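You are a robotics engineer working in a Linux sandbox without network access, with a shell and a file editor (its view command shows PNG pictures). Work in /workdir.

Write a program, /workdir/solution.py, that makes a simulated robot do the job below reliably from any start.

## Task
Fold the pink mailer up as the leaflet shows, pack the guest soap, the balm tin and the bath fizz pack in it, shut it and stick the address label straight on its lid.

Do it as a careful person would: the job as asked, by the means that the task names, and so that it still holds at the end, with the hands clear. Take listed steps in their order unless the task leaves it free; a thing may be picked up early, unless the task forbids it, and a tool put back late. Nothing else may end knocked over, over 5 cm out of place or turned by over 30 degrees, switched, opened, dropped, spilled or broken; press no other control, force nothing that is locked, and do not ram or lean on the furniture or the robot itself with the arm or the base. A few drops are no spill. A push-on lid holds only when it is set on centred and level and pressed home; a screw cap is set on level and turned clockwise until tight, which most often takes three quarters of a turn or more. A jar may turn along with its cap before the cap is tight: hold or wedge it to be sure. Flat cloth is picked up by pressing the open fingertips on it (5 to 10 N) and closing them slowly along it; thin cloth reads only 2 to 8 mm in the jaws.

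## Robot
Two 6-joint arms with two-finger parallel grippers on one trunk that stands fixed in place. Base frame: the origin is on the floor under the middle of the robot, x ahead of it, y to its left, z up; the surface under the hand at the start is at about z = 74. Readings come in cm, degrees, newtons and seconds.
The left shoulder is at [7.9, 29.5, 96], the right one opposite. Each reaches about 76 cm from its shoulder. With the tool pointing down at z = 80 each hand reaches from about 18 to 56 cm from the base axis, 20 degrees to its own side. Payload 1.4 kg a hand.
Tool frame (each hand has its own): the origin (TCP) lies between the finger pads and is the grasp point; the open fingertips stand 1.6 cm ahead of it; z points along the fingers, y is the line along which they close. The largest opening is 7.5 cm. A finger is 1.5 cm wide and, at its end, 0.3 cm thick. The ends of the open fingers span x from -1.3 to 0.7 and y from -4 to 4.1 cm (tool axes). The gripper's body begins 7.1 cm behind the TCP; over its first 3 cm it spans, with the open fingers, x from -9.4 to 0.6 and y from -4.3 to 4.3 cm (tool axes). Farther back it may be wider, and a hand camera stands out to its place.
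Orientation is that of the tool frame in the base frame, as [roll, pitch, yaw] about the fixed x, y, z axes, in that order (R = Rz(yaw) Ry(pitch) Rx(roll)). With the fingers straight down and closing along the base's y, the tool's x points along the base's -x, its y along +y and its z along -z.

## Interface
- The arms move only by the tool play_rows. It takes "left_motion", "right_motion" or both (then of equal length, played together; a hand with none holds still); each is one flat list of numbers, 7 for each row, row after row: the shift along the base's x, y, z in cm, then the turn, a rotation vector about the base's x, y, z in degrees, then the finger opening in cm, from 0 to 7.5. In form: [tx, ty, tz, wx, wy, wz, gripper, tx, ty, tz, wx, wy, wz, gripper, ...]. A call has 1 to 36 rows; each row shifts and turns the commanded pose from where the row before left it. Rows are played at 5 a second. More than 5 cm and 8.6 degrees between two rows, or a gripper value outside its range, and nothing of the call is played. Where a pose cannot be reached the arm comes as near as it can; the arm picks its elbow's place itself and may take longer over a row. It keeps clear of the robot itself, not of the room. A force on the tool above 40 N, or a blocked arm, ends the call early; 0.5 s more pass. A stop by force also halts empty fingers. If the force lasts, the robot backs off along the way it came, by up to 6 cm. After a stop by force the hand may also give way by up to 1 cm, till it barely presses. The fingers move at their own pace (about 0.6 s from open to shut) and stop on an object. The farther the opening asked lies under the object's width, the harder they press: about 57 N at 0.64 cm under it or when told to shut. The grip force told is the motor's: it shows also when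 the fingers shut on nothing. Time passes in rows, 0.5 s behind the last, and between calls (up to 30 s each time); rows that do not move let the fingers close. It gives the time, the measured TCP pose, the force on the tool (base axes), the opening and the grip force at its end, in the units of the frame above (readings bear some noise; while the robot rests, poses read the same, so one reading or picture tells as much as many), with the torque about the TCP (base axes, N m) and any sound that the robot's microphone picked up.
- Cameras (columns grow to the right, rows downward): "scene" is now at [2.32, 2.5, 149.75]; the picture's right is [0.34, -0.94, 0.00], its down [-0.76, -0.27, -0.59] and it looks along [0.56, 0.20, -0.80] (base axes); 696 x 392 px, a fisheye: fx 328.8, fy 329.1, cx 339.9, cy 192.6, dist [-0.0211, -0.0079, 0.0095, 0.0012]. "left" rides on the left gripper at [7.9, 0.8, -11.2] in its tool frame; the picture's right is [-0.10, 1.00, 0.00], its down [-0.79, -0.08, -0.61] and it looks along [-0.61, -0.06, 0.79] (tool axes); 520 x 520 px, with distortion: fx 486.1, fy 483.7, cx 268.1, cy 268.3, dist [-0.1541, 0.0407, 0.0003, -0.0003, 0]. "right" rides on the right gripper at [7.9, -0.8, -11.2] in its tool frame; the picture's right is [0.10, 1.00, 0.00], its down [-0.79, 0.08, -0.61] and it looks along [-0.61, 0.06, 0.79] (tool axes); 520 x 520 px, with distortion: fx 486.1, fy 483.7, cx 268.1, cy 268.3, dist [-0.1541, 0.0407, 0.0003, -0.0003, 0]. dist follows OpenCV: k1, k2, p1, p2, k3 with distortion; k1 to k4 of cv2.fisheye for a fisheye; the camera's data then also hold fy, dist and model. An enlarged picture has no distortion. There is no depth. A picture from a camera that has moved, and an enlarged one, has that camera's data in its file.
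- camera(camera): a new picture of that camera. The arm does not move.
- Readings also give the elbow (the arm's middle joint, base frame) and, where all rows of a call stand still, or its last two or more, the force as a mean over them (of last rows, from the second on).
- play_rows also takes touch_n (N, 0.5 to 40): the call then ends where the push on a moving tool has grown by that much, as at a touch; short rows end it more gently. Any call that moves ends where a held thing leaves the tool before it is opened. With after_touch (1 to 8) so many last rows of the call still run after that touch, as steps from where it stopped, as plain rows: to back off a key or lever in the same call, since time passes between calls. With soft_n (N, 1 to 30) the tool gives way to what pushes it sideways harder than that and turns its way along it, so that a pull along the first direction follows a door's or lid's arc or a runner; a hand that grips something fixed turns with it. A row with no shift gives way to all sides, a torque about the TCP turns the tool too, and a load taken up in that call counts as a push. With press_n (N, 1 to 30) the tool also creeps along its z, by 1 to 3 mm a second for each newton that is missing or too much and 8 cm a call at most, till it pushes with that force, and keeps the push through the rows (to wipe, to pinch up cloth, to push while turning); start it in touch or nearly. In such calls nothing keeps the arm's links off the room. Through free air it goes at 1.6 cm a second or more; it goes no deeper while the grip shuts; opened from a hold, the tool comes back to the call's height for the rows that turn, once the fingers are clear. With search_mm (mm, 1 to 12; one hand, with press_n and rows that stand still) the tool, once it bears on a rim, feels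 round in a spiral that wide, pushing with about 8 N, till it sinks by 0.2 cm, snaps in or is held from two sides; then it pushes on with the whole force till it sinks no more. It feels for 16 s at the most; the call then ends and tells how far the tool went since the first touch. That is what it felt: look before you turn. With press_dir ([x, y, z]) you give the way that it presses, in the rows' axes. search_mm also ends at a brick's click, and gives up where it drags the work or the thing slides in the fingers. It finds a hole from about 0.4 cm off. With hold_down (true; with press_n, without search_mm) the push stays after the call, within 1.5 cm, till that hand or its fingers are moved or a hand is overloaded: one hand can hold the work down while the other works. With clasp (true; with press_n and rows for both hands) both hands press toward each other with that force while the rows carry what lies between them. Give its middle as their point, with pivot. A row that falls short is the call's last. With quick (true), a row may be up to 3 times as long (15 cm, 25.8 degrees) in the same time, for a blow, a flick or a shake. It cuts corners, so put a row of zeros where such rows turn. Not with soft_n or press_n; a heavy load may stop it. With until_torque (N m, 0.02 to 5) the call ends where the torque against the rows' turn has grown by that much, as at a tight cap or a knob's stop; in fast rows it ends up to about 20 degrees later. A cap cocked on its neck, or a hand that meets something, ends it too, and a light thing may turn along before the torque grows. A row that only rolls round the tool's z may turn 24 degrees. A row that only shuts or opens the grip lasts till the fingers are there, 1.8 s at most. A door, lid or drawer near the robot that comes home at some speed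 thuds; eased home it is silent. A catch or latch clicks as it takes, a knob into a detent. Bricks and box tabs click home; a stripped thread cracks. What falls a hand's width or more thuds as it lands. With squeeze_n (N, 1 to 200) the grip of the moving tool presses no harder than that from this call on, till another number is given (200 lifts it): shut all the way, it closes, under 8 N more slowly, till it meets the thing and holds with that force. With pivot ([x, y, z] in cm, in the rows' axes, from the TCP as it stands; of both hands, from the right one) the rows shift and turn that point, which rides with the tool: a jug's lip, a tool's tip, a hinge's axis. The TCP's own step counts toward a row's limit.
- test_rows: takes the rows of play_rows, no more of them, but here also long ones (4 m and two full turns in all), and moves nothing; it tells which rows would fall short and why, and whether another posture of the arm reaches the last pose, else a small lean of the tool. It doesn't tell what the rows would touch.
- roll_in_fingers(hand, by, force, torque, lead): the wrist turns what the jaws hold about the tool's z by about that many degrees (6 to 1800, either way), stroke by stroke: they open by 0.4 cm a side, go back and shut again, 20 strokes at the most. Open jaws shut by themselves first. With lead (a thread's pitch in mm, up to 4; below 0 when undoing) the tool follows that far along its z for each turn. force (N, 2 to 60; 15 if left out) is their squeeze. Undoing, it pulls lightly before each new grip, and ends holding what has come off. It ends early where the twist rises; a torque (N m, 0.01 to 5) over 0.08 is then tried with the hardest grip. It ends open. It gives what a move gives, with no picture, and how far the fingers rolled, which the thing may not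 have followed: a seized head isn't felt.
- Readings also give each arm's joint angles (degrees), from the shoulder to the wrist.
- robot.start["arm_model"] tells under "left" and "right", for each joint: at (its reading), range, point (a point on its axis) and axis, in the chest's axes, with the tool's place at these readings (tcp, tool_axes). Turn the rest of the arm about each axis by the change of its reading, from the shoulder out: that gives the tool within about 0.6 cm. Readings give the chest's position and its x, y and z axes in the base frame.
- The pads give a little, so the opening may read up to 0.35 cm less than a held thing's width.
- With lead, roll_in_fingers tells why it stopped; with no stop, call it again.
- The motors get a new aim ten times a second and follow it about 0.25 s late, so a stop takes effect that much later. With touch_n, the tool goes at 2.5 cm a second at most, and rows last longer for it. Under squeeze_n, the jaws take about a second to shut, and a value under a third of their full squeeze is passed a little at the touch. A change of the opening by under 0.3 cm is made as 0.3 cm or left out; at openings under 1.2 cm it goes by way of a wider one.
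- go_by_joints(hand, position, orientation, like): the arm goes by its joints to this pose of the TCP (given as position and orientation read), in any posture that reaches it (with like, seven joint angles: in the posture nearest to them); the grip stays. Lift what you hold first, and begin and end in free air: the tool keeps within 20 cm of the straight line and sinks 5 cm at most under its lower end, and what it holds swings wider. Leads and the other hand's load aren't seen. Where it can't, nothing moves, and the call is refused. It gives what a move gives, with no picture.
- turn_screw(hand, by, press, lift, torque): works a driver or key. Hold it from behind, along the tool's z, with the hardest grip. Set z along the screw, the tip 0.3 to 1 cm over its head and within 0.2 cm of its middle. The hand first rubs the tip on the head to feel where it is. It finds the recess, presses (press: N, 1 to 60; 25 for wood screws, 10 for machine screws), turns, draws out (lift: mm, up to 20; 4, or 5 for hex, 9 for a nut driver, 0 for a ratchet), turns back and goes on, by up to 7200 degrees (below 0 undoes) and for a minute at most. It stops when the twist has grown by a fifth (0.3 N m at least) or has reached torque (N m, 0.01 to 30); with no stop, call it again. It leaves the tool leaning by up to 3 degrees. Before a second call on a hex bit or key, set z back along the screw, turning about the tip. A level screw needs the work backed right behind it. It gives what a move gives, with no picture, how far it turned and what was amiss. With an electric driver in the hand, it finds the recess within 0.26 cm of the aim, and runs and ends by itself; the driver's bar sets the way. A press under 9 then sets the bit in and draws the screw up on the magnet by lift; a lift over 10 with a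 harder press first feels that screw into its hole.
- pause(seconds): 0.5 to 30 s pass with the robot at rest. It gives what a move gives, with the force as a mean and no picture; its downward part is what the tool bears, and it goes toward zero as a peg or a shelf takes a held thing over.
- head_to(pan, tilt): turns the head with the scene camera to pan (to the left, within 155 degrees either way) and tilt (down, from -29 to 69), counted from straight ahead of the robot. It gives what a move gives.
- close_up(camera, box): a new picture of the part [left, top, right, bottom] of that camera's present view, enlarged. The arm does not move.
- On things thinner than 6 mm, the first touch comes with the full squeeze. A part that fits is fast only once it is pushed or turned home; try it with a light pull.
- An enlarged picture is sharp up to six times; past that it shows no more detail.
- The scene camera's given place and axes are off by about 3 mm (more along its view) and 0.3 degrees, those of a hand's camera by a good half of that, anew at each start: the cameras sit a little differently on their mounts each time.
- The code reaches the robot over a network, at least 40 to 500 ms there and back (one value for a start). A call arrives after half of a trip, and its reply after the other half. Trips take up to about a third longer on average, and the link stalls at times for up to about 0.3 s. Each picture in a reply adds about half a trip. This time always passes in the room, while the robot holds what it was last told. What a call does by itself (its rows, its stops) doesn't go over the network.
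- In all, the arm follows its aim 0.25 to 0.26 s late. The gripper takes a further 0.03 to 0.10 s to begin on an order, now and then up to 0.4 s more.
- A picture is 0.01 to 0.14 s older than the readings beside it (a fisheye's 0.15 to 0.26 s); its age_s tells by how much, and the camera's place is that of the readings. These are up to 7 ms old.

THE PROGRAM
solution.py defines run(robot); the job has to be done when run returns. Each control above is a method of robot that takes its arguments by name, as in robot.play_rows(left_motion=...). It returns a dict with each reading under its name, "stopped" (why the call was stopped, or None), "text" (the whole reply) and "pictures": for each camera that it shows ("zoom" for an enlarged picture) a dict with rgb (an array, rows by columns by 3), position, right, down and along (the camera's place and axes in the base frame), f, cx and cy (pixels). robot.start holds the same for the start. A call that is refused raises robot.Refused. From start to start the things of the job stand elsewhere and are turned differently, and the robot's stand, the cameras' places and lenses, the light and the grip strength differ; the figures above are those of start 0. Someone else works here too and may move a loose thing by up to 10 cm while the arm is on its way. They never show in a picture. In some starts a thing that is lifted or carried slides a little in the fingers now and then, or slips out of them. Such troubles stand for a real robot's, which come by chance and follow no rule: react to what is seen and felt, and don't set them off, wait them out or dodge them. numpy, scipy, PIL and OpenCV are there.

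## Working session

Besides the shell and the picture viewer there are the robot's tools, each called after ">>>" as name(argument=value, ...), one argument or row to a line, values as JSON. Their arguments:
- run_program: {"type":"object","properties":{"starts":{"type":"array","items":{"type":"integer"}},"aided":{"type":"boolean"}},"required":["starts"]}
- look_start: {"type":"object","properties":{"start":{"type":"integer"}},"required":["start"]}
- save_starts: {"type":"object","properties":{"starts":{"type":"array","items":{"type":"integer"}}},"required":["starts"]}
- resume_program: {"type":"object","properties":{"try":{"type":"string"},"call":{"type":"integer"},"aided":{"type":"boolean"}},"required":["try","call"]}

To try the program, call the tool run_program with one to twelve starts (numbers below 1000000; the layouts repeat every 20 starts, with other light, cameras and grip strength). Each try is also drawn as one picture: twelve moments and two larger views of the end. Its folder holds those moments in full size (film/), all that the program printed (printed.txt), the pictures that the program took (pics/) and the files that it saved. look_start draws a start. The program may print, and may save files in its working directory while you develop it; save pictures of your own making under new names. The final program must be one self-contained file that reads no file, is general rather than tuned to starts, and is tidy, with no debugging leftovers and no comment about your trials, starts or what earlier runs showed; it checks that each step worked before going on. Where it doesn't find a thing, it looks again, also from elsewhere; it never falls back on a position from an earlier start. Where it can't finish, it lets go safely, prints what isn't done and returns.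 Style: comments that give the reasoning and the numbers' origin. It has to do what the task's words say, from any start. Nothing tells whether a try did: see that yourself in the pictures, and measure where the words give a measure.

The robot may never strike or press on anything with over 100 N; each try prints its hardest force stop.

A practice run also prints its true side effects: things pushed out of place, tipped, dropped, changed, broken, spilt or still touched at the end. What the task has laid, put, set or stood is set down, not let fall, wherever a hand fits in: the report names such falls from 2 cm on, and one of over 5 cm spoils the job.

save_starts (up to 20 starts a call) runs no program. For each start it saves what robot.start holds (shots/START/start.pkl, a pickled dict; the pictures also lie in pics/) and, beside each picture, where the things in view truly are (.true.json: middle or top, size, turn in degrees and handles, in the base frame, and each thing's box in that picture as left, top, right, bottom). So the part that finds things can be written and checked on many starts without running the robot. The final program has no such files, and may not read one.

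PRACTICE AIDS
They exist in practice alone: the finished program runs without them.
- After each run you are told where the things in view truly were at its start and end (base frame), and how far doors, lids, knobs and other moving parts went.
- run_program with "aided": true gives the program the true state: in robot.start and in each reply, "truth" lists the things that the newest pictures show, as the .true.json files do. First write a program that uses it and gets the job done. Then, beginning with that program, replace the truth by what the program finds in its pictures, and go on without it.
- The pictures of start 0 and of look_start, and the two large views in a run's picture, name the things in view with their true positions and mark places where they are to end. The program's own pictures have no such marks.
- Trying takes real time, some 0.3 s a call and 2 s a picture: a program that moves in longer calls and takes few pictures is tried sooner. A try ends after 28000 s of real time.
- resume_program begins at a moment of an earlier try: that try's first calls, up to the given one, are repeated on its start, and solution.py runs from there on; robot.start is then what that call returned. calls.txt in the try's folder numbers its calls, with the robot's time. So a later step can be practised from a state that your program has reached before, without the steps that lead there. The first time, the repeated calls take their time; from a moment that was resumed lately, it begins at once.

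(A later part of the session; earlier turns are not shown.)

>>> run_program(
  starts=[62,246,227,70,71,73,75,76,78,82],
  aided=true,
)

```text
start 62: the program ran to its end; ended at 1143 s after 547 calls; force stops 0; side effects: none; picture: runs/141_start62/film.png
truly, at the start (base frame, cm): pink mailer middle [45.6, -5.5, 74.2], turned -87.0 degrees; guest soap middle [43.8, 33.9, 75.9], turned -94.0 degrees; pink mailer inside top [46.0, -5.5, 74.3], turned -87.0 degrees; balm tin middle [51.6, 33.3, 75.8], turned -94.0 degrees; bath fizz pack middle [59.4, 32.7, 76.0], turned -94.0 degrees; address label middle [48.0, -34.3, 81.5], turned -65.0 degrees; pink mailer front wall middle [37.3, -6.0, 74.2], turned to 0.1 degrees (shut 90.0, open 0.0); pink mailer right front ear middle [38.1, -16.9, 74.2], turned to 0.0 degrees (shut 90.0, open 0.0); pink mailer left front ear middle [36.8, 5.0, 74.2], turned to 0.3 degrees (shut 90.0, open 0.0); pink mailer right outer wall middle [46.3, -17.0, 74.2], turned to 0.0 degrees (shut 90.0, open 0.0); pink mailer left outer wall middle [44.9, 6.0, 74.2], turned to -0.0 degrees (shut 90.0, open 0.0); pink mailer right wall top middle [46.5, -20.0, 74.2], turned to -0.0 degrees (shut 90.0, open 0.0); pink mailer left wall top middle [44.7, 9.0, 74.2], turned to -0.0 degrees (shut 90.0, open 0.0); pink mailer right inner wall middle [46.6, -22.9, 74.2], turned to -0.0 degrees (shut 90.0, open 0.0); pink mailer back wall middle [53.9, -5.0, 74.2], turned to 0.3 degrees (shut 90.0, open 0.0); pink mailer left inner wall middle [44.6, 11.9, 74.2], turned to -0.0 degrees (shut 90.0, open 0.0)
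truly, at the end (base frame, cm): pink mailer middle [47.7, -4.1, 74.1], turned -79.0 degrees; address label middle [47.8, -5.8, 79.4], turned -79.0 degrees; label feeder middle [51.4, -32.7, 77.7], turned -65.0 degrees; pink mailer right front ear middle [46.2, -13.0, 76.7], turned to 89.5 degrees (shut 90.0, open 0.0)
truly, parts that move: pink mailer front wall turns from 90 (shut) to 0 (open) degrees: 0.1 at the start, 0.1 to 149.8 on the way, 89.3 at the end; pink mailer right front ear turns from 90 (shut) to 0 (open) degrees: 0 at the start, -40.9 to 162.2 on the way, 89.5 at the end; pink mailer left front ear turns from 90 (shut) to 0 (open) degrees: 0.3 at the start, -40.9 to 166.7 on the way, 89.5 at the end; pink mailer right outer wall turns from 90 (shut) to 0 (open) degrees: 0 at the start, -0.6 to 90.5 on the way, 89.5 at the end; pink mailer left outer wall turns from 90 (shut) to 0 (open) degrees: -0 at the start, -0.3 to 90.5 on the way, 89.5 at the end; pink mailer right wall top turns from 90 (shut) to 0 (open) degrees: -0 at the start, -0.1 to 99.5 on the way, 80.5 at the end; pink mailer left wall top turns from 90 (shut) to 0 (open) degrees: -0 at the start, -0 to 99.3 on the way, 81.9 at the end; pink mailer right inner wall turns from 90 (shut) to 0 (open) degrees: -0 at the start, -0 to 106 on the way, 98.6 at the end

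start 246: the program ran to its end; ended at 1019 s after 437 calls; force stops 0; side effects: none; picture: runs/141_start246/film.png
truly, at the start (base frame, cm): pink mailer middle [23.5, 8.1, 74.1], turned -57.0 degrees; guest soap middle [22.4, 47.4, 75.9], turned -150.0 degrees; pink mailer inside top [23.8, 8.3, 74.3], turned -57.0 degrees; balm tin middle [26.3, 40.7, 75.8], turned -150.0 degrees; bath fizz pack middle [30.3, 34.0, 76.0], turned -150.0 degrees; address label middle [23.6, -27.4, 81.5], turned -115.0 degrees; pink mailer right outer wall middle [29.8, -1.6, 74.1], turned to -0.0 degrees (shut 90.0, open 0.0); pink mailer right wall top middle [31.4, -4.1, 74.1], turned to 0.0 degrees (shut 90.0, open 0.0); pink mailer right front ear middle [22.6, -5.6, 74.1], turned to -0.0 degrees (shut 90.0, open 0.0); pink mailer right back ear middle [36.3, 3.3, 74.1], turned to 0.0 degrees (shut 90.0, open 0.0); pink mailer right inner wall middle [33.0, -6.6, 74.1], turned to 0.0 degrees (shut 90.0, open 0.0); pink mailer front wall middle [16.6, 3.5, 74.1], turned to 0.0 degrees (shut 90.0, open 0.0); pink mailer back wall middle [30.5, 12.6, 74.1], turned to -0.0 degrees (shut 90.0, open 0.0); pink mailer right lid wing middle [42.6, 9.0, 74.1], turned to 0.0 degrees (shut 90.0, open 0.0); pink mailer lid middle [37.3, 17.0, 74.1], turned to -0.0 degrees (shut 90.0, open 0.0); pink mailer left outer wall middle [17.2, 17.7, 74.1], turned to -0.0 degrees (shut 90.0, open 0.0)
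truly, at the end (base frame, cm): pink mailer middle [42.8, 0.7, 74.1], turned -63.0 degrees; address label middle [44.0, -0.7, 79.4], turned -62.0 degrees; label feeder middle [27.0, -29.0, 77.7], turned -115.0 degrees; mailer leaflet middle [59.9, 34.4, 87.3], turned -75.0 degrees; folded blue t-shirt middle [61.7, -37.5, 77.1], turned -89.0 degrees; pink mailer left wall top middle [39.0, 8.3, 79.5], turned to 84.1 degrees (shut 90.0, open 0.0)
truly, parts that move: pink mailer right outer wall turns from 90 (shut) to 0 (open) degrees: -0 at the start, -1.2 to 90.5 on the way, 89.5 at the end; pink mailer right wall top turns from 90 (shut) to 0 (open) degrees: 0 at the start, -0.5 to 99.3 on the way, 81.5 at the end; pink mailer right front ear turns from 90 (shut) to 0 (open) degrees: -0 at the start, -38.3 to 165 on the way, 89.5 at the end; pink mailer right back ear turns from 90 (shut) to 0 (open) degrees: 0 at the start, 0 to 172 on the way, 89.5 at the end; pink mailer right inner wall turns from 90 (shut) to 0 (open) degrees: 0 at the start, -0.4 to 99.2 on the way, 97.6 at the end; pink mailer front wall turns from 90 (shut) to 0 (open) degrees: 0 at the start, 0 to 149.3 on the way, 89.2 at the end; pink mailer back wall turns from 90 (shut) to 0 (open) degrees: -0 at the start, -0 to 91.7 on the way, 91.3 at the end; pink mailer right lid wing turns from 90 (shut) to 0 (open) degrees: 0 at the start, 0 to 145.7 on the way, 88.8 at the end

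start 227: the program ran to its end; ended at 937 s after 437 calls; force stops 1, the hardest at 40 N; side effects: none; picture: runs/141_start227/film.png
truly, at the start (base frame, cm): pink mailer middle [26.9, -9.9, 74.1], turned -97.0 degrees; guest soap middle [41.9, 34.3, 75.9], turned 140.0 degrees; pink mailer inside top [27.3, -10.0, 74.3], turned -97.0 degrees; balm tin middle [36.9, 28.3, 75.8], turned 140.0 degrees; bath fizz pack middle [31.9, 22.3, 76.0], turned 140.0 degrees; address label middle [35.5, -37.8, 81.5], turned -72.0 degrees; pink mailer back wall middle [35.1, -10.9, 74.1], turned to -0.0 degrees (shut 90.0, open 0.0); pink mailer right back ear middle [33.7, -21.8, 74.1], turned to 0.0 degrees (shut 90.0, open 0.0); pink mailer left inner wall middle [29.0, 7.4, 74.1], turned to 0.0 degrees (shut 90.0, open 0.0); pink mailer right outer wall middle [25.5, -21.3, 74.1], turned to -0.0 degrees (shut 90.0, open 0.0); pink mailer front wall middle [18.7, -8.9, 74.1], turned to 0.0 degrees (shut 90.0, open 0.0); pink mailer left wall top middle [28.6, 4.5, 74.1], turned to 0.0 degrees (shut 90.0, open 0.0); pink mailer lid middle [43.2, -11.9, 74.1], turned to -0.0 degrees (shut 90.0, open 0.0); pink mailer right wall top middle [25.1, -24.3, 74.1], turned to 0.0 degrees (shut 90.0, open 0.0); pink mailer left back ear middle [36.3, 0.0, 74.1], turned to 0.0 degrees (shut 90.0, open 0.0); pink mailer left outer wall middle [28.3, 1.5, 74.1], turned to -0.0 degrees (shut 90.0, open 0.0)
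truly, at the end (base frame, cm): pink mailer middle [48.3, 4.4, 74.1], turned -89.0 degrees; address label middle [48.6, 2.5, 79.5], turned -91.0 degrees; label feeder middle [39.1, -36.6, 77.7], turned -72.0 degrees; pink mailer left front ear middle [45.0, 12.9, 76.7], turned to 89.5 degrees (shut 90.0, open 0.0); pink mailer left wall top middle [48.2, 13.0, 79.5], turned to 82.9 degrees (shut 90.0, open 0.0)
truly, parts that move: pink mailer back wall turns from 90 (shut) to 0 (open) degrees: -0 at the start, -0 to 91.2 on the way, 91.2 at the end; pink mailer right back ear turns from 90 (shut) to 0 (open) degrees: 0 at the start, 0 to 172 on the way, 89.5 at the end; pink mailer left inner wall turns from 90 (shut) to 0 (open) degrees: 0 at the start, 0 to 101.4 on the way, 96.2 at the end; pink mailer right outer wall turns from 90 (shut) to 0 (open) degrees: -0 at the start, -0.1 to 90.5 on the way, 89.5 at the end; pink mailer front wall turns from 90 (shut) to 0 (open) degrees: 0 at the start, 0 to 146.9 on the way, 89.3 at the end; pink mailer left wall top turns from 90 (shut) to 0 (open) degrees: 0 at the start, 0 to 98.6 on the way, 82.9 at the end; pink mailer lid turns from 90 (shut) to 0 (open) degrees: -0 at the start, -5.4 to 91.2 on the way, 91.2 at the end; pink mailer right wall top turns from 90 (shut) to 0 (open) degrees: 0 at the start, -2.2 to 99.4 on the way, 82.6 at the end

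start 70: the program ran to its end; ended at 1074 s after 475 calls; force stops 0; side effects: none; picture: runs/141_start70/film.png
truly, at the start (base frame, cm): pink mailer middle [33.3, 0.8, 74.1], turned -117.0 degrees; guest soap middle [58.3, 33.1, 75.9], turned 93.0 degrees; pink mailer inside top [33.6, 0.6, 74.3], turned -117.0 degrees; balm tin middle [50.5, 32.8, 75.8], turned 93.0 degrees; bath fizz pack middle [42.7, 32.4, 76.0], turned 93.0 degrees; address label middle [38.2, -34.5, 81.5], turned -54.0 degrees; pink mailer right outer wall middle [28.1, -9.5, 74.1], turned to -0.0 degrees (shut 90.0, open 0.0); pink mailer right front ear middle [21.0, -5.3, 74.1], turned to -0.0 degrees (shut 90.0, open 0.0); pink mailer right wall top middle [26.7, -12.2, 74.1], turned to 0.0 degrees (shut 90.0, open 0.0); pink mailer right inner wall middle [25.4, -14.8, 74.1], turned to 0.0 degrees (shut 90.0, open 0.0); pink mailer front wall middle [25.9, 4.5, 74.1], turned to 0.0 degrees (shut 90.0, open 0.0); pink mailer right back ear middle [35.6, -12.7, 74.1], turned to 0.0 degrees (shut 90.0, open 0.0); pink mailer back wall middle [40.7, -3.0, 74.1], turned to -0.0 degrees (shut 90.0, open 0.0); pink mailer right lid wing middle [43.7, -15.3, 74.1], turned to 0.0 degrees (shut 90.0, open 0.0); pink mailer left outer wall middle [38.5, 11.0, 74.1], turned to -0.0 degrees (shut 90.0, open 0.0); pink mailer left front ear middle [30.9, 14.2, 74.1], turned to -0.0 degrees (shut 90.0, open 0.0)
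truly, at the end (base frame, cm): pink mailer middle [47.2, 6.2, 74.1], turned -87.0 degrees; address label middle [47.4, 3.0, 79.4], turned -89.0 degrees; label feeder middle [41.2, -32.3, 77.7], turned -54.0 degrees; pink mailer left front ear middle [43.6, 14.5, 76.7], turned to 89.5 degrees (shut 90.0, open 0.0); pink mailer left wall top middle [46.8, 14.7, 79.5], turned to 83.0 degrees (shut 90.0, open 0.0); pink mailer left outer wall middle [46.8, 15.0, 76.8], turned to 89.5 degrees (shut 90.0, open 0.0); pink mailer left inner wall middle [46.8, 14.3, 76.9], turned to 96.2 degrees (shut 90.0, open 0.0); pink mailer left lid wing middle [46.9, 13.9, 77.3], turned to 88.8 degrees (shut 90.0, open 0.0)
truly, parts that move: pink mailer right outer wall turns from 90 (shut) to 0 (open) degrees: -0 at the start, -1.3 to 90.5 on the way, 89.5 at the end; pink mailer right front ear turns from 90 (shut) to 0 (open) degrees: -0 at the start, -30.9 to 168.1 on the way, 89.5 at the end; pink mailer right wall top turns from 90 (shut) to 0 (open) degrees: 0 at the start, -0.5 to 99.5 on the way, 81 at the end; pink mailer right inner wall turns from 90 (shut) to 0 (open) degrees: 0 at the start, -0.4 to 110 on the way, 98.2 at the end; pink mailer front wall turns from 90 (shut) to 0 (open) degrees: 0 at the start, 0 to 147.5 on the way, 89.3 at the end; pink mailer right back ear turns from 90 (shut) to 0 (open) degrees: 0 at the start, 0 to 171.1 on the way, 89.5 at the end; pink mailer back wall turns from 90 (shut) to 0 (open) degrees: -0 at the start, -0 to 91.2 on the way, 91.2 at the end; pink mailer right lid wing turns from 90 (shut) to 0 (open) degrees: 0 at the start, 0 to 144.6 on the way, 88.8 at the end

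start 71: the program ran to its end; ended at 827 s after 376 calls; force stops 0; side effects: none; picture: runs/141_start71/film.png
truly, at the start (base frame, cm): pink mailer middle [33.3, 1.5, 74.1], turned -95.0 degrees; guest soap middle [45.3, 34.4, 75.9], turned -127.0 degrees; pink mailer inside top [33.7, 1.5, 74.3], turned -95.0 degrees; balm tin middle [51.6, 29.7, 75.8], turned -127.0 degrees; bath fizz pack middle [57.8, 25.0, 76.0], turned -127.0 degrees; pink mailer right outer wall middle [32.3, -9.9, 74.1], turned to -0.0 degrees (shut 90.0, open 0.0); pink mailer right wall top middle [32.1, -12.9, 74.1], turned to 0.0 degrees (shut 90.0, open 0.0); pink mailer right inner wall middle [31.8, -15.8, 74.1], turned to 0.0 degrees (shut 90.0, open 0.0); pink mailer right front ear middle [24.2, -8.7, 74.1], turned to -0.0 degrees (shut 90.0, open 0.0); pink mailer right back ear middle [40.5, -10.1, 74.1], turned to 0.0 degrees (shut 90.0, open 0.0); pink mailer front wall middle [25.1, 2.2, 74.1], turned to -0.0 degrees (shut 90.0, open 0.0); pink mailer back wall middle [41.6, 0.8, 74.1], turned to -0.0 degrees (shut 90.0, open 0.0); pink mailer right lid wing middle [49.0, -9.5, 74.1], turned to 0.0 degrees (shut 90.0, open 0.0); pink mailer lid middle [49.7, 0.1, 74.1], turned to -0.0 degrees (shut 90.0, open 0.0); pink mailer left outer wall middle [34.4, 13.0, 74.1], turned to -0.0 degrees (shut 90.0, open 0.0); pink mailer left front ear middle [26.2, 13.2, 74.1], turned to -0.0 degrees (shut 90.0, open 0.0)
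truly, at the end (base frame, cm): pink mailer middle [47.4, 3.1, 74.1], turned -88.0 degrees; address label middle [47.3, 0.9, 79.4], turned -88.0 degrees; label feeder middle [54.4, -42.2, 77.7], turned -78.0 degrees; pink mailer left front ear middle [43.8, 11.5, 76.7], turned to 89.5 degrees (shut 90.0, open 0.0); pink mailer left wall top middle [47.0, 11.6, 79.5], turned to 80.7 degrees (shut 90.0, open 0.0)
truly, parts that move: pink mailer right outer wall turns from 90 (shut) to 0 (open) degrees: -0 at the start, -1.2 to 90.5 on the way, 89.5 at the end; pink mailer right wall top turns from 90 (shut) to 0 (open) degrees: 0 at the start, 0 to 99 on the way, 84.4 at the end; pink mailer right inner wall turns from 90 (shut) to 0 (open) degrees: 0 at the start, 0 to 97.6 on the way, 94.8 at the end; pink mailer right front ear turns from 90 (shut) to 0 (open) degrees: -0 at the start, -26.5 to 167.5 on the way, 89.5 at the end; pink mailer right back ear turns from 90 (shut) to 0 (open) degrees: 0 at the start, 0 to 172 on the way, 89.5 at the end; pink mailer front wall turns from 90 (shut) to 0 (open) degrees: -0 at the start, -0 to 145.8 on the way, 89.2 at the end; pink mailer back wall turns from 90 (shut) to 0 (open) degrees: -0 at the start, -0 to 91.3 on the way, 91.3 at the end; pink mailer right lid wing turns from 90 (shut) to 0 (open) degrees: 0 at the start, 0 to 145 on the way, 88.8 at the end

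start 73: the program ran to its end; ended at 967 s after 415 calls; force stops 0; side effects: none; picture: runs/141_start73/film.png
truly, at the start (base frame, cm): pink mailer middle [45.2, -1.7, 74.1], turned -135.0 degrees; guest soap middle [36.7, 27.8, 75.9], turned -78.0 degrees; pink mailer inside top [45.5, -2.0, 74.3], turned -135.0 degrees; balm tin middle [44.3, 29.5, 75.8], turned -78.0 degrees; bath fizz pack middle [51.9, 31.2, 76.0], turned -78.0 degrees; address label middle [44.4, -39.2, 81.5], turned -105.0 degrees; pink mailer right inner wall middle [32.9, -14.0, 74.1], turned to 0.0 degrees (shut 90.0, open 0.0); pink mailer right wall top middle [35.0, -12.0, 74.1], turned to 0.0 degrees (shut 90.0, open 0.0); pink mailer right outer wall middle [37.1, -9.9, 74.1], turned to -0.0 degrees (shut 90.0, open 0.0); pink mailer right front ear middle [31.7, -3.7, 74.1], turned to -0.0 degrees (shut 90.0, open 0.0); pink mailer right back ear middle [43.3, -15.2, 74.1], turned to 0.0 degrees (shut 90.0, open 0.0); pink mailer front wall middle [39.3, 4.1, 74.1], turned to 0.0 degrees (shut 90.0, open 0.0); pink mailer back wall middle [51.1, -7.6, 74.1], turned to -0.0 degrees (shut 90.0, open 0.0); pink mailer right lid wing middle [50.1, -20.2, 74.1], turned to 0.0 degrees (shut 90.0, open 0.0); pink mailer lid middle [56.9, -13.3, 74.1], turned to -0.0 degrees (shut 90.0, open 0.0); pink mailer left front ear middle [47.2, 11.8, 74.1], turned to -0.0 degrees (shut 90.0, open 0.0)
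truly, at the end (base frame, cm): pink mailer middle [47.4, 3.3, 74.1], turned -86.0 degrees; address label middle [47.5, 1.0, 79.4], turned -86.0 degrees; label feeder middle [48.1, -40.2, 77.7], turned -105.0 degrees; pink mailer left front ear middle [43.7, 11.6, 76.7], turned to 89.5 degrees (shut 90.0, open 0.0); pink mailer left wall top middle [46.9, 11.8, 79.5], turned to 84.2 degrees (shut 90.0, open 0.0)
truly, parts that move: pink mailer right inner wall turns from 90 (shut) to 0 (open) degrees: 0 at the start, 0 to 101.8 on the way, 98.5 at the end; pink mailer right wall top turns from 90 (shut) to 0 (open) degrees: 0 at the start, -0.1 to 99.1 on the way, 80.7 at the end; pink mailer right outer wall turns from 90 (shut) to 0 (open) degrees: -0 at the start, -0.7 to 90.5 on the way, 89.5 at the end; pink mailer right front ear turns from 90 (shut) to 0 (open) degrees: -0 at the start, -40.2 to 165 on the way, 89.5 at the end; pink mailer right back ear turns from 90 (shut) to 0 (open) degrees: 0 at the start, 0 to 172 on the way, 89.5 at the end; pink mailer front wall turns from 90 (shut) to 0 (open) degrees: 0 at the start, 0 to 149.7 on the way, 89.2 at the end; pink mailer back wall turns from 90 (shut) to 0 (open) degrees: -0 at the start, -0 to 91.3 on the way, 91.3 at the end; pink mailer right lid wing turns from 90 (shut) to 0 (open) degrees: 0 at the start, 0 to 144.5 on the way, 88.8 at the end

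start 75: the program ran to its end; ended at 927 s after 410 calls; force stops 0; side effects: none; picture: runs/141_start75/film.png
truly, at the start (base frame, cm): pink mailer middle [36.5, 9.6, 74.1], turned -104.0 degrees; guest soap middle [56.2, 47.4, 75.9], turned 117.0 degrees; pink mailer inside top [36.9, 9.5, 74.3], turned -104.0 degrees; balm tin middle [49.3, 43.9, 75.8], turned 117.0 degrees; bath fizz pack middle [42.3, 40.4, 76.0], turned 117.0 degrees; pink mailer right front ear middle [25.9, 0.9, 74.1], turned to -0.0 degrees (shut 90.0, open 0.0); pink mailer right outer wall middle [33.7, -1.6, 74.1], turned to -0.0 degrees (shut 90.0, open 0.0); pink mailer right wall top middle [32.9, -4.5, 74.1], turned to 0.0 degrees (shut 90.0, open 0.0); pink mailer right inner wall middle [32.2, -7.3, 74.1], turned to 0.0 degrees (shut 90.0, open 0.0); pink mailer front wall middle [28.5, 11.6, 74.1], turned to 0.0 degrees (shut 90.0, open 0.0); pink mailer right back ear middle [41.7, -3.1, 74.1], turned to 0.0 degrees (shut 90.0, open 0.0); pink mailer back wall middle [44.5, 7.5, 74.1], turned to -0.0 degrees (shut 90.0, open 0.0); pink mailer left front ear middle [31.2, 22.2, 74.1], turned to -0.0 degrees (shut 90.0, open 0.0); pink mailer right lid wing middle [50.2, -3.8, 74.1], turned to 0.0 degrees (shut 90.0, open 0.0); pink mailer left outer wall middle [39.3, 20.7, 74.1], turned to -0.0 degrees (shut 90.0, open 0.0); pink mailer lid middle [52.4, 5.5, 74.1], turned to -0.0 degrees (shut 90.0, open 0.0)
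truly, at the end (base frame, cm): pink mailer middle [46.7, 3.8, 74.1], turned -90.0 degrees; address label middle [47.3, 1.6, 79.5], turned -91.0 degrees; label feeder middle [51.8, -26.6, 77.7], turned -63.0 degrees; pink mailer left front ear middle [43.5, 12.3, 76.7], turned to 89.5 degrees (shut 90.0, open 0.0); pink mailer left wall top middle [46.7, 12.3, 79.5], turned to 81.1 degrees (shut 90.0, open 0.0); pink mailer left outer wall middle [46.7, 12.6, 76.8], turned to 89.5 degrees (shut 90.0, open 0.0)
truly, parts that move: pink mailer right front ear turns from 90 (shut) to 0 (open) degrees: -0 at the start, -41.4 to 168.7 on the way, 89.5 at the end; pink mailer right outer wall turns from 90 (shut) to 0 (open) degrees: -0 at the start, -1.2 to 90.5 on the way, 89.5 at the end; pink mailer right wall top turns from 90 (shut) to 0 (open) degrees: 0 at the start, -0.6 to 99.3 on the way, 82.3 at the end; pink mailer right inner wall turns from 90 (shut) to 0 (open) degrees: 0 at the start, -0.4 to 104.8 on the way, 96.9 at the end; pink mailer front wall turns from 90 (shut) to 0 (open) degrees: 0 at the start, 0 to 150 on the way, 89.2 at the end; pink mailer right back ear turns from 90 (shut) to 0 (open) degrees: 0 at the start, 0 to 172 on the way, 89.5 at the end; pink mailer back wall turns from 90 (shut) to 0 (open) degrees: -0 at the start, -0 to 91.4 on the way, 91.3 at the end; pink mailer left front ear turns from 90 (shut) to 0 (open) degrees: -0 at the start, -41.4 to 168.5 on the way, 89.5 at the end

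start 76: the program ran to its end; ended at 856 s after 394 calls; force stops 0; side effects: none; picture: runs/141_start76/film.png
truly, at the start (base frame, cm): pink mailer middle [28.2, -8.1, 74.1], turned -84.0 degrees; guest soap middle [35.2, 32.8, 75.9], turned -104.0 degrees; pink mailer inside top [28.6, -8.0, 74.3], turned -84.0 degrees; balm tin middle [42.7, 30.9, 75.8], turned -104.0 degrees; bath fizz pack middle [50.3, 28.9, 76.0], turned -104.0 degrees; address label middle [28.2, -41.9, 81.5], turned -64.0 degrees; pink mailer back wall middle [36.5, -7.2, 74.1], turned to -0.0 degrees (shut 90.0, open 0.0); pink mailer right outer wall middle [29.5, -19.5, 74.1], turned to -0.0 degrees (shut 90.0, open 0.0); pink mailer right back ear middle [37.6, -18.1, 74.1], turned to 0.0 degrees (shut 90.0, open 0.0); gift board middle [42.7, 30.9, 74.4], turned -104.0 degrees; pink mailer right wall top middle [29.9, -22.5, 74.1], turned to 0.0 degrees (shut 90.0, open 0.0); pink mailer front wall middle [20.0, -9.0, 74.1], turned to 0.0 degrees (shut 90.0, open 0.0); pink mailer right front ear middle [21.3, -19.9, 74.1], turned to -0.0 degrees (shut 90.0, open 0.0); pink mailer lid middle [44.6, -6.2, 74.1], turned to -0.0 degrees (shut 90.0, open 0.0); pink mailer right inner wall middle [30.2, -25.4, 74.1], turned to 0.0 degrees (shut 90.0, open 0.0); pink mailer left outer wall middle [26.9, 3.3, 74.1], turned to -0.0 degrees (shut 90.0, open 0.0)
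truly, at the end (base frame, cm): pink mailer middle [47.2, 3.3, 74.1], turned -89.0 degrees; address label middle [48.0, 0.9, 79.5], turned -89.0 degrees; label feeder middle [31.6, -40.2, 77.7], turned -64.0 degrees; pink mailer left front ear middle [43.9, 11.8, 76.7], turned to 89.5 degrees (shut 90.0, open 0.0); pink mailer left wall top middle [47.1, 11.9, 79.5], turned to 81.8 degrees (shut 90.0, open 0.0)
truly, parts that move: pink mailer back wall turns from 90 (shut) to 0 (open) degrees: -0 at the start, -0 to 91.4 on the way, 91.2 at the end; pink mailer right outer wall turns from 90 (shut) to 0 (open) degrees: -0 at the start, -0.2 to 90.5 on the way, 89.5 at the end; pink mailer right back ear turns from 90 (shut) to 0 (open) degrees: 0 at the start, 0 to 169.5 on the way, 89.5 at the end; pink mailer right wall top turns from 90 (shut) to 0 (open) degrees: 0 at the start, 0 to 99.5 on the way, 82.8 at the end; pink mailer front wall turns from 90 (shut) to 0 (open) degrees: 0 at the start, 0 to 147.6 on the way, 89.3 at the end; pink mailer right front ear turns from 90 (shut) to 0 (open) degrees: -0 at the start, -31 to 168.7 on the way, 89.5 at the end; pink mailer lid turns from 90 (shut) to 0 (open) degrees: -0 at the start, -4.9 to 91.3 on the way, 91.2 at the end; pink mailer right inner wall turns from 90 (shut) to 0 (open) degrees: 0 at the start, 0 to 97.7 on the way, 96.3 at the end

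start 78: the program ran to its end; ended at 886 s after 392 calls; force stops 0; side effects: none; picture: runs/141_start78/film.png
truly, at the start (base frame, cm): pink mailer middle [32.5, -9.6, 74.1], turned -64.0 degrees; guest soap middle [35.2, 19.8, 75.9], turned -41.0 degrees; pink mailer inside top [32.8, -9.5, 74.3], turned -64.0 degrees; balm tin middle [40.3, 25.7, 75.8], turned -41.0 degrees; bath fizz pack middle [45.4, 31.6, 76.0], turned -41.0 degrees; address label middle [42.5, -37.9, 81.5], turned -119.0 degrees; pink mailer front wall middle [25.1, -13.3, 74.1], turned to 0.0 degrees (shut 90.0, open 0.0); pink mailer left inner wall middle [24.7, 5.9, 74.1], turned to 0.0 degrees (shut 90.0, open 0.0); pink mailer left back ear middle [34.9, 3.8, 74.1], turned to 0.0 degrees (shut 90.0, open 0.0); pink mailer back wall middle [39.9, -5.9, 74.1], turned to -0.0 degrees (shut 90.0, open 0.0); pink mailer left wall top middle [26.0, 3.3, 74.1], turned to 0.0 degrees (shut 90.0, open 0.0); pink mailer left outer wall middle [27.4, 0.7, 74.1], turned to -0.0 degrees (shut 90.0, open 0.0); pink mailer right outer wall middle [37.6, -19.9, 74.1], turned to -0.0 degrees (shut 90.0, open 0.0); pink mailer left lid wing middle [43.0, 6.3, 74.1], turned to 0.0 degrees (shut 90.0, open 0.0); pink mailer left front ear middle [20.3, -3.5, 74.1], turned to -0.0 degrees (shut 90.0, open 0.0); pink mailer right front ear middle [30.0, -23.1, 74.1], turned to -0.0 degrees (shut 90.0, open 0.0)
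truly, at the end (base frame, cm): pink mailer middle [47.8, 3.3, 74.1], turned -88.0 degrees; address label middle [48.2, 1.2, 79.4], turned -89.0 degrees; label feeder middle [45.8, -39.7, 77.7], turned -119.0 degrees; gift board middle [40.3, 25.7, 74.4], turned -41.0 degrees; pink mailer left front ear middle [44.3, 11.7, 76.7], turned to 89.5 degrees (shut 90.0, open 0.0); pink mailer left wall top middle [47.6, 11.8, 79.5], turned to 82.0 degrees (shut 90.0, open 0.0)
truly, parts that move: pink mailer front wall turns from 90 (shut) to 0 (open) degrees: 0 at the start, 0 to 144.9 on the way, 89.2 at the end; pink mailer left inner wall turns from 90 (shut) to 0 (open) degrees: 0 at the start, 0 to 107 on the way, 97.2 at the end; pink mailer left back ear turns from 90 (shut) to 0 (open) degrees: 0 at the start, 0 to 165.9 on the way, 89.5 at the end; pink mailer back wall turns from 90 (shut) to 0 (open) degrees: -0 at the start, -0 to 91.3 on the way, 91.3 at the end; pink mailer left wall top turns from 90 (shut) to 0 (open) degrees: 0 at the start, -0.1 to 98.9 on the way, 82 at the end; pink mailer left outer wall turns from 90 (shut) to 0 (open) degrees: -0 at the start, -1.2 to 90.5 on the way, 89.5 at the end; pink mailer right outer wall turns from 90 (shut) to 0 (open) degrees: -0 at the start, -0.9 to 90.5 on the way, 89.5 at the end; pink mailer left lid wing turns from 90 (shut) to 0 (open) degrees: 0 at the start, 0 to 144.7 on the way, 88.8 at the end

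start 82: the program ran to its end; ended at 931 s after 434 calls; force stops 0; side effects: none; picture: runs/141_start82/film.png
truly, at the start (base frame, cm): pink mailer middle [45.6, -5.5, 74.2], turned -87.0 degrees; guest soap middle [43.8, 33.9, 75.9], turned -94.0 degrees; pink mailer inside top [46.0, -5.5, 74.3], turned -87.0 degrees; balm tin middle [51.6, 33.3, 75.8], turned -94.0 degrees; bath fizz pack middle [59.4, 32.7, 76.0], turned -94.0 degrees; address label middle [48.0, -34.3, 81.5], turned -65.0 degrees; label feeder middle [51.4, -32.7, 77.7], turned -65.0 degrees; pink mailer right inner wall middle [46.6, -22.9, 74.2], turned to -0.0 degrees (shut 90.0, open 0.0); pink mailer right wall top middle [46.5, -20.0, 74.2], turned to -0.0 degrees (shut 90.0, open 0.0); pink mailer right front ear middle [38.1, -16.9, 74.2], turned to 0.0 degrees (shut 90.0, open 0.0); gift board middle [51.6, 33.3, 74.4], turned -94.0 degrees; pink mailer right outer wall middle [46.3, -17.0, 74.2], turned to 0.0 degrees (shut 90.0, open 0.0); pink mailer right back ear middle [54.4, -16.0, 74.2], turned to -0.0 degrees (shut 90.0, open 0.0)
truly, at the end (base frame, cm): pink mailer middle [46.8, 3.6, 74.1], turned -88.0 degrees; address label middle [46.5, 1.3, 79.4], turned -89.0 degrees; label feeder middle [51.4, -32.7, 77.7], turned -65.0 degrees; pink mailer left front ear middle [43.3, 12.0, 76.7], turned to 89.5 degrees (shut 90.0, open 0.0); pink mailer left wall top middle [46.5, 12.1, 79.5], turned to 80.9 degrees (shut 90.0, open 0.0)
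truly, parts that move: pink mailer right inner wall turns from 90 (shut) to 0 (open) degrees: -0 at the start, -0 to 99.1 on the way, 96.3 at the end; pink mailer right wall top turns from 90 (shut) to 0 (open) degrees: -0 at the start, -0.2 to 98.8 on the way, 82.9 at the end; pink mailer right front ear turns from 90 (shut) to 0 (open) degrees: 0 at the start, -25.3 to 168.4 on the way, 89.5 at the end; pink mailer right outer wall turns from 90 (shut) to 0 (open) degrees: 0 at the start, -1 to 90.5 on the way, 89.5 at the end; pink mailer right back ear turns from 90 (shut) to 0 (open) degrees: -0 at the start, -0 to 172 on the way, 89.5 at the end; pink mailer front wall turns from 90 (shut) to 0 (open) degrees: 0.1 at the start, 0.1 to 145.3 on the way, 89.2 at the end; pink mailer left front ear turns from 90 (shut) to 0 (open) degrees: 0.3 at the start, -21.5 to 167.9 on the way, 89.5 at the end; pink mailer back wall turns from 90 (shut) to 0 (open) degrees: 0.3 at the start, -0 to 91.4 on the way, 91.3 at the end
```

```bash
cd /workdir; ./S 141 | grep -v "SEE\|nominal\|lid 90" | sed -E 's/<[a-z_]+ [0-9]+[^>]*>//g' | grep -v '^ *$' | cut -c1-200
```

```text
#### 141_start227   
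  !! 143 ['stopped in row 4 (right hand): the force on the tool passed its limit at 40 N
  Mishap while trying to raise the front wall: a move ended early: stopped in row 4 (right hand): the force on the tool passed its limit at 40 N
#### 141_start246   
  Mishap while trying to shut the lid: the tuck is not held bent.
#### 141_start62 
  Mishap while looking around: the address label is not to be seen.
  fold 24.4 -8.2 [40.62 -5.41]
  fold 27.6 -0.5 [36.92 -5.61]
#### 141_start70   
  !! 215 ['left hand out of reach, approached as far as the arm can: row 1 (row 1: the arm would meet the other arm; short by 0.3 cm and 2.0 degrees)']
  Mishap while trying to roll the left wall: a move ended early: the arm would meet the other arm.
  Mishap while trying to roll the left wall: the side wall is not in the fingers.
  !! 244 ['left hand out of reach, approached as far as the arm can: row 7 (row 7: the arm would meet the other arm; short by 0.6 cm and 5.0 degrees)']
  Mishap while trying to roll the left wall: a move ended early: the arm would meet the other arm.
  Mishap while trying to roll the first side: could not roll the left wall.
#### 141_start71       
#### 141_start73       
#### 141_start75       
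  lid 87
#### 141_start76       
#### 141_start78       
#### 141_start82 
  right False 152 [ 17.  29. 108.  25.  31.  42.]
  fold 24.5 -8.7 [40.73 -5.69]
```

```bash
cd /workdir && cat P Q; ./P 141_start227 128 147 | cut -c1-170; echo; ./P 141_start70 203 250 | cut -c1-190
```

```text
#!/bin/bash
# P run from to [cols width step] : log lines of calls from..to; montage of the pictures among them
cd /workdir; d=runs/$1; python3 - "$@" <<'F'
import sys,re,json,subprocess
d='runs/'+sys.argv[1]; a,b=int(sys.argv[2]),int(sys.argv[3]); old={}
for l in open(d+'/log.txt'):
    m=re.match(r'\s*(?:!! |SEE |confirm )?(\d+) ',l)
    new={k:int(v) for k,v in re.findall(r' (\w+)[=~](-?\d+)',l)}
    if m and a<=int(m[1])<=b:
        l=re.sub(r' (\w+)[=~](-?\d+)',lambda x:x[0] if abs(int(x[2])-old.get(x[1],0))>1 else '',l.rstrip()); print(re.sub(r' r\[[-0-9 ]+\]','',l)[:220])
    if new: old=new
fs=[d+'/pics/'+j[1] for j in map(json.loads,open(d+'/truths.jsonl')) if a<=j[0]<=b]
if len(sys.argv)>4: subprocess.run(['python3','mont.py','pics/m.png',sys.argv[4],sys.argv[5],*[f.replace('.json','.png') for f in fs[::int((sys.argv[6:] or [1])[0])]]])
F
#!/bin/bash
# Q run pattern before after : log slice around the first match
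cd /workdir; n=$(grep -n "$2" runs/$1/log.txt | sed -n "${5:-1}p" | cut -d: -f1); c=$(head -$n runs/$1/log.txt | grep -oE '^[0-9]+ ' | tail -1); echo "--- $1 $c $(head -$n runs/$1/log.txt | grep -oE ' (B|F)[=~][0-9]+' | tail -2 | tr -d '\n')"; ./P $1 $((c-$3)) $((c+$4)) | sed -E 's/ box\[[^]]*\] -?[0-9]+\/0//' | cut -c1-170
128 l[-5. 3.1 2.8] e[-1.3 -0.6 -0.4] f[4. 3.7 4.1] w3.3/10 box[-0.5 -0.6 2.4] 2/24 F=40
129 l[-5.1 3. 2.5] e[-1.7 -0.7 -0.5] f[4.5 4.5 4.9] w3.3/15 box[-0.5 -0.6 2.3] 2/22 B=41 F=42 Ro=3
130 l[-5.1 3. 2.5] e[-1.7 -0.7 -0.5] f[5.4 4.3 3.7] w3.3/16
131 l[-5.1 3. 2.5] e[-1.7 -0.7 -0.5] f[6.2 4.2 3. ] w3.3/15
132 l[-5.1 3. 2.5] e[-1.7 -0.7 -0.6] f[6.8 4.2 2.6] w3.3/15 box[-0.5 -0.6 2.2] 2/22
133 l[-5.1 3. 2.4] e[-1.7 -0.7 -0.7] f[7.3 4.5 2.6] w3.3/16 box[-0.6 -0.6 2.2] 2/21
134 l[-5. 3. 2.4] e[-1.6 -0.7 -0.7] f[7.9 4.4 2. ] w3.3/16
135 l[-5. 3.1 2.3] e[-1.6 -0.6 -0.8] f[8.5 4.4 1.5] w3.3/15 box[-0.6 -0.6 2.1] 2/21
136 l[-5. 3.1 2.2] e[-1.6 -0.6 -0.9] f[8.9 4.3 1. ] w3.4/17 box[-0.6 -0.6 2.1] 2/20
137 l[-4.3 3.7 2. ] e[-0.9 -0. -1.1] f[7.4 3.5 1.5] w3.4/19 box[-0.4 -0.3 2. ] -1/19 F=47
138 l[-4.6 4. 1. ] e[-0.3 0.3 -1.1] f[ 6.9 1.6 -12. ] w3.4/19 box[-0.5 -0.3 1.5] -1/14 B=36 F=52
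139 l[-4.6 4. 0.5] e[ 0. -0.1 -0.4] f[ 7.1 1.8 -12.4] w3.5/22 box[-0.5 -0.3 1.3] -1/12 F=56
140 l[-4.6 4. 0.3] e[-0. 0. -0.2] f[ 7.4 1.4 -13.2] w3.5/22 box[-0.5 -0.3 1.2] -1/11
141 l[-4.6 4. 0.2] e[ 0. 0. -0.1] f[ 7.2 1.6 -12.8] w3.5/22 box[-0.5 -0.3 1.1] -1/10
142 l[-4.1 2.8 5.5] e[-0.8 -0.5 -2.7] f[-5.9 7. 14.1] w3.3/16 box[-1.3 -0.2 3.4] -0/30 B=41 F=34
   !! 143 ['stopped in row 4 (right hand): the force on the tool passed its limit at 40 N (the readings are from after the stop); the commanded pose is now the measured o
143 l[-4.9 5.2 6.4] e[ 20.4 -42.6 -16. ] f[-156.5 385.5 688.9] w3.1/0 box[-1.6 0.7 3.3] -4/33 Lo=3
146 l[-4.9 5.2 12.4] e[-0.2 0. -0.2] f[-0.4 0.5 1.3] w5.1/0 box[-1.6 0.7 3.3] -4/34 F=36
147 l[-25.3 47.9 22.6] e[0. 0.1 0.2] f[-0.1 -0.2 -0.5] w5.1/0 box[-2. 0.8 2.5] -4/24 B=35 F=31

203 @ 241 box[-0.2 0.2 0.2] -0/0
204 l[-0.8 21.9 2. ] e[-0.7 -0.1 -0.5] f[-15.3 15.7 34.1] w0.0/38 box[-0.2 0.2 0.2] -0/0
205 r[ 1.7 -8.8 3.5] e[0. 0.5 0.1] f[ 10.3 0.8 -21.9] w0.2/51 box[-0.2 0.2 1.3] -0/7 Ro=7
206 l[-0.7 19.3 0.5] e[-0.6 1. -1.2] f[-6.9 5.5 16.2] w0.0/38 box[-0.1 -0.4 1.2] -0/7
207 l[-0.4 18.4 0.9] e[-0.3 0.4 -0.8] f[-9.3 7.8 21.1] w0.0/38 r[ 1.9 -8.9 3.5] e[ 0.2 -0.1 0. ] f[ 0.8 0.3 -9.9] w0.2/51 box[ 0.2 -0.7 0.2] -2/0 Li=6 Lo=12 Lt=7
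208 l[-0.2 17.9 2. ] e[-0.1 0.6 -0.2] f[-0.5 -1.2 3.9] w0.0/38 box[-0. -0.4 0.1] -2/0 Li=15 Lo=10 Lt=17
209 l[ 0.8 14.5 5.3] e[ 0.9 -1. 1.1] f[-3. 2.1 5.8] w0.0/38 box[-0. -0.4 0.1] -2/0 Lo=23 Lt=38
210 l[ 0.8 12. 7.3] e[ 0.9 -0.1 0.4] f[-1.2 -0.9 0. ] w2.2/0 box[-0. -0.4 0.1] -2/0 Li=12 Lo=48 Lt=36
211 l[0.7 8.5 8.4] e[ 0.8 -0.8 0.6] f[-2.8 1.8 3.5] w4.2/0 box[-0. -0.4 0.1] -2/0 LBe=88 LFe=88 Li=8 Lo=77 Lt=28
212 l[0.4 5.7 7.4] e[ 0.5 -0.2 0. ] f[-2.3 0.7 2.4] w5.1/0 box[-0. -0.4 0.1] -2/0 LBe=90 LFe=90 Li=14 Lo=90 Lt=45
213 l[0.3 4.5 5.2] e[ 0.4 -0.2 0.1] f[-0.5 -0.3 -1. ] w4.8/0 box[-0. -0.4 0.1] -2/0 Li=12 Lt=87
214 l[0.6 4.6 3.3] e[ 0.7 -0.7 0.5] f[ 0.8 -0.7 -4.3] w3.8/0 box[-0. -0.4 0.1] -2/0 Li=27 Lt=99
   !! 215 ['left hand out of reach, approached as far as the arm can: row 1 (row 1: the arm would meet the other arm; short by 0.3 cm and 2.0 degrees)']
215 l[0.6 5.5 2.6] e[ 0.7 -0.7 0.8] f[-2.8 1.8 2. ] w2.9/2 box[-0. -0.4 0.1] -2/0 Li=48
217 l[0.2 8.2 7.2] e[-0.8 1.3 -1.5] f[ 1.7 -1.2 -1.2] w4.8/0 box[-0. -0.3 0.1] -2/0 LFe=86 Li=29 Lo=64 Lt=73
218 l[-5.2 50.5 20.7] e[-1.3 1.7 -1.8] f[ 6.1 -5. 16.6] w4.8/0 box[-0. -0.2 0.1] -2/0
219 r[ 1.7 -8.5 3.5] e[ 0.3 -0.4 0.1] f[ 1.1 0.7 -10.6] w0.2/51
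220 @ 260 box[-0.3 0.3 0.1] 0/0
221 l[-2. 13.5 3.4] e[-1.9 1.5 -2.4] f[ 3.2 -3.7 1.1] w4.8/0 box[-0.3 0.3 0.1] 0/0 Li=23 Lo=49 Lt=56
222 l[-1.8 11.4 4. ] e[-1.7 0.9 -1.9] f[ 3.6 -4.7 -0.3] w4.8/0 box[-0.3 0.3 0.2] 0/0 Lo=62
223 l[-1.7 9. 4.4] e[-1.6 1.3 -1.9] f[ 5.3 -9.8 -5. ] w5.1/0 box[-0.3 0.2 0.1] 0/0 LBe=91 LFe=90 Lo=90
224 l[-1.7 8.1 4.2] e[-1.6 1.6 -2. ] f[ 6.5 -13.6 -9.7] w5.1/0 box[-0.3 -0.8 0.1] 1/0
225 l[-1.6 7.7 3.8] e[-1.5 2.1 -2.4] f[ 6.1 -13.9 -10.7] w5.1/0 box[-0.2 -1.1 0.1] 1/0
226 l[-1.6 10.3 0. ] e[-1.5 4.1 -1.8] f[ 0.9 -3.7 -3.4] w2.8/0 box[-0.4 -1.4 0.1] 2/0 LBe=96 LFe=95 RBe=102
227 l[-1.5 11.1 0.2] e[-1.4 2.6 -1.7] f[ 3.4 -2.7 -5.1] w0.1/0 box[-0.5 -1.3 0.1] 2/0 LBe=92 LFe=88 Lo=80
228 l[-1.8 12.4 5.2] e[-0.8 1.3 -1.3] f[ 3.3 -0.7 -6.5] w0.1/0 box[-0.5 -1.3 0.1] 2/0 LFe=86 Lo=52
229 l[-7.1 50.6 20.8] e[-1.4 1.4 -1.6] f[ 5.4 -4.6 16.2] w0.1/0 box[-0.5 -1.2 0.1] 2/0
230 r[ 1.9 -8.9 3.5] e[ 0.5 -1.3 0.1] f[-4.4 1.9 -3.4] w0.2/51
231 @ 272 box[-0.4 0.2 0.1] -1/0
232 l[-1.9 13.5 3.3] e[-1.8 1.5 -2.5] f[ 2.1 -2.2 2.1] w5.0/0 box[-0.4 0.2 0.1] -1/0
233 l[-1.4 11.3 4.3] e[-1.3 0.8 -1.6] f[ 6.2 -10. -7.2] w5.0/0 box[-0.4 0.2 0.1] -1/0 Lo=66
234 l[-1.2 9.2 4.4] e[-1.1 1.4 -1.9] f[ 7.3 -15. -11.2] w5.3/0 box[-0.4 0.2 0.1] -1/0 LFe=92 Lo=90
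235 l[-1.2 9. 4.2] e[-1.1 2. -2.2] f[ 7.5 -17.6 -13.2] w5.2/0
236 l[-1.2 8.8 4. ] e[-1.1 2.4 -2.3] f[ 6.1 -15.5 -11.5] w5.2/0 box[-0.5 -0.1 0.1] 0/0
237 l[-1.3 8.8 4. ] e[-1.2 2.4 -2.3] f[ 6.5 -16.1 -12.3] w5.2/0
238 l[-1.3 8.8 4. ] e[-1.2 2.4 -2.3] f[ 6.5 -16.1 -12.3] w5.2/0
239 l[-1.3 8.8 4. ] e[-1.2 2.4 -2.3] f[ 6.5 -16.1 -12.3] w5.2/0
240 l[-1.3 8.8 4. ] e[-1.2 2.4 -2.3] f[ 6.5 -16.1 -12.3] w5.2/0
241 l[-1.3 8.8 4. ] e[-1.2 2.4 -2.3] f[ 6.5 -16.1 -12.3] w5.2/0
242 l[-1.2 8.8 4. ] e[-1.1 2.4 -2.3] f[ 6.1 -15.5 -11.5] w5.2/0
243 l[-1.2 8.8 4. ] e[-1.1 2.4 -2.3] f[ 6.1 -15.4 -11.4] w5.2/0
   !! 244 ['left hand out of reach, approached as far as the arm can: row 7 (row 7: the arm would meet the other arm; short by 0.6 cm and 5.0 degrees)']
244 l[-0.6 10.8 1.5] e[-0.5 2.3 -0.4] f[-3.9 -1.3 9.1] w1.9/0 box[-0.6 -0.3 0.1] 0/0 LBe=97 LFe=96
247 l[ 0.5 11.2 8.4] e[0.4 0.1 0.4] f[-0.5 -0.8 -0.4] w4.0/0 box[-0.5 -0.8 0.2] 0/0 LBe=92 LFe=86 Lo=52 RBe=105
248 l[-3.2 50.7 22.4] e[-0.2 -0.1 -0. ] f[ 0.3 -0.2 2.1] w4.0/0 box[-0.5 -0.8 0.2] 0/0
249 r[ 1.5 -7.6 3.5] e[ 0.4 -1.3 0.1] f[-5. 2.2 -2.1] w0.2/51 box[-0.8 0. 0.1] 1/0
   SEE 250 [ 0.   0.  -0.3] right back ear:104>88
250 @ 292 box[-0.3 0.2 0.1] -0/0
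```

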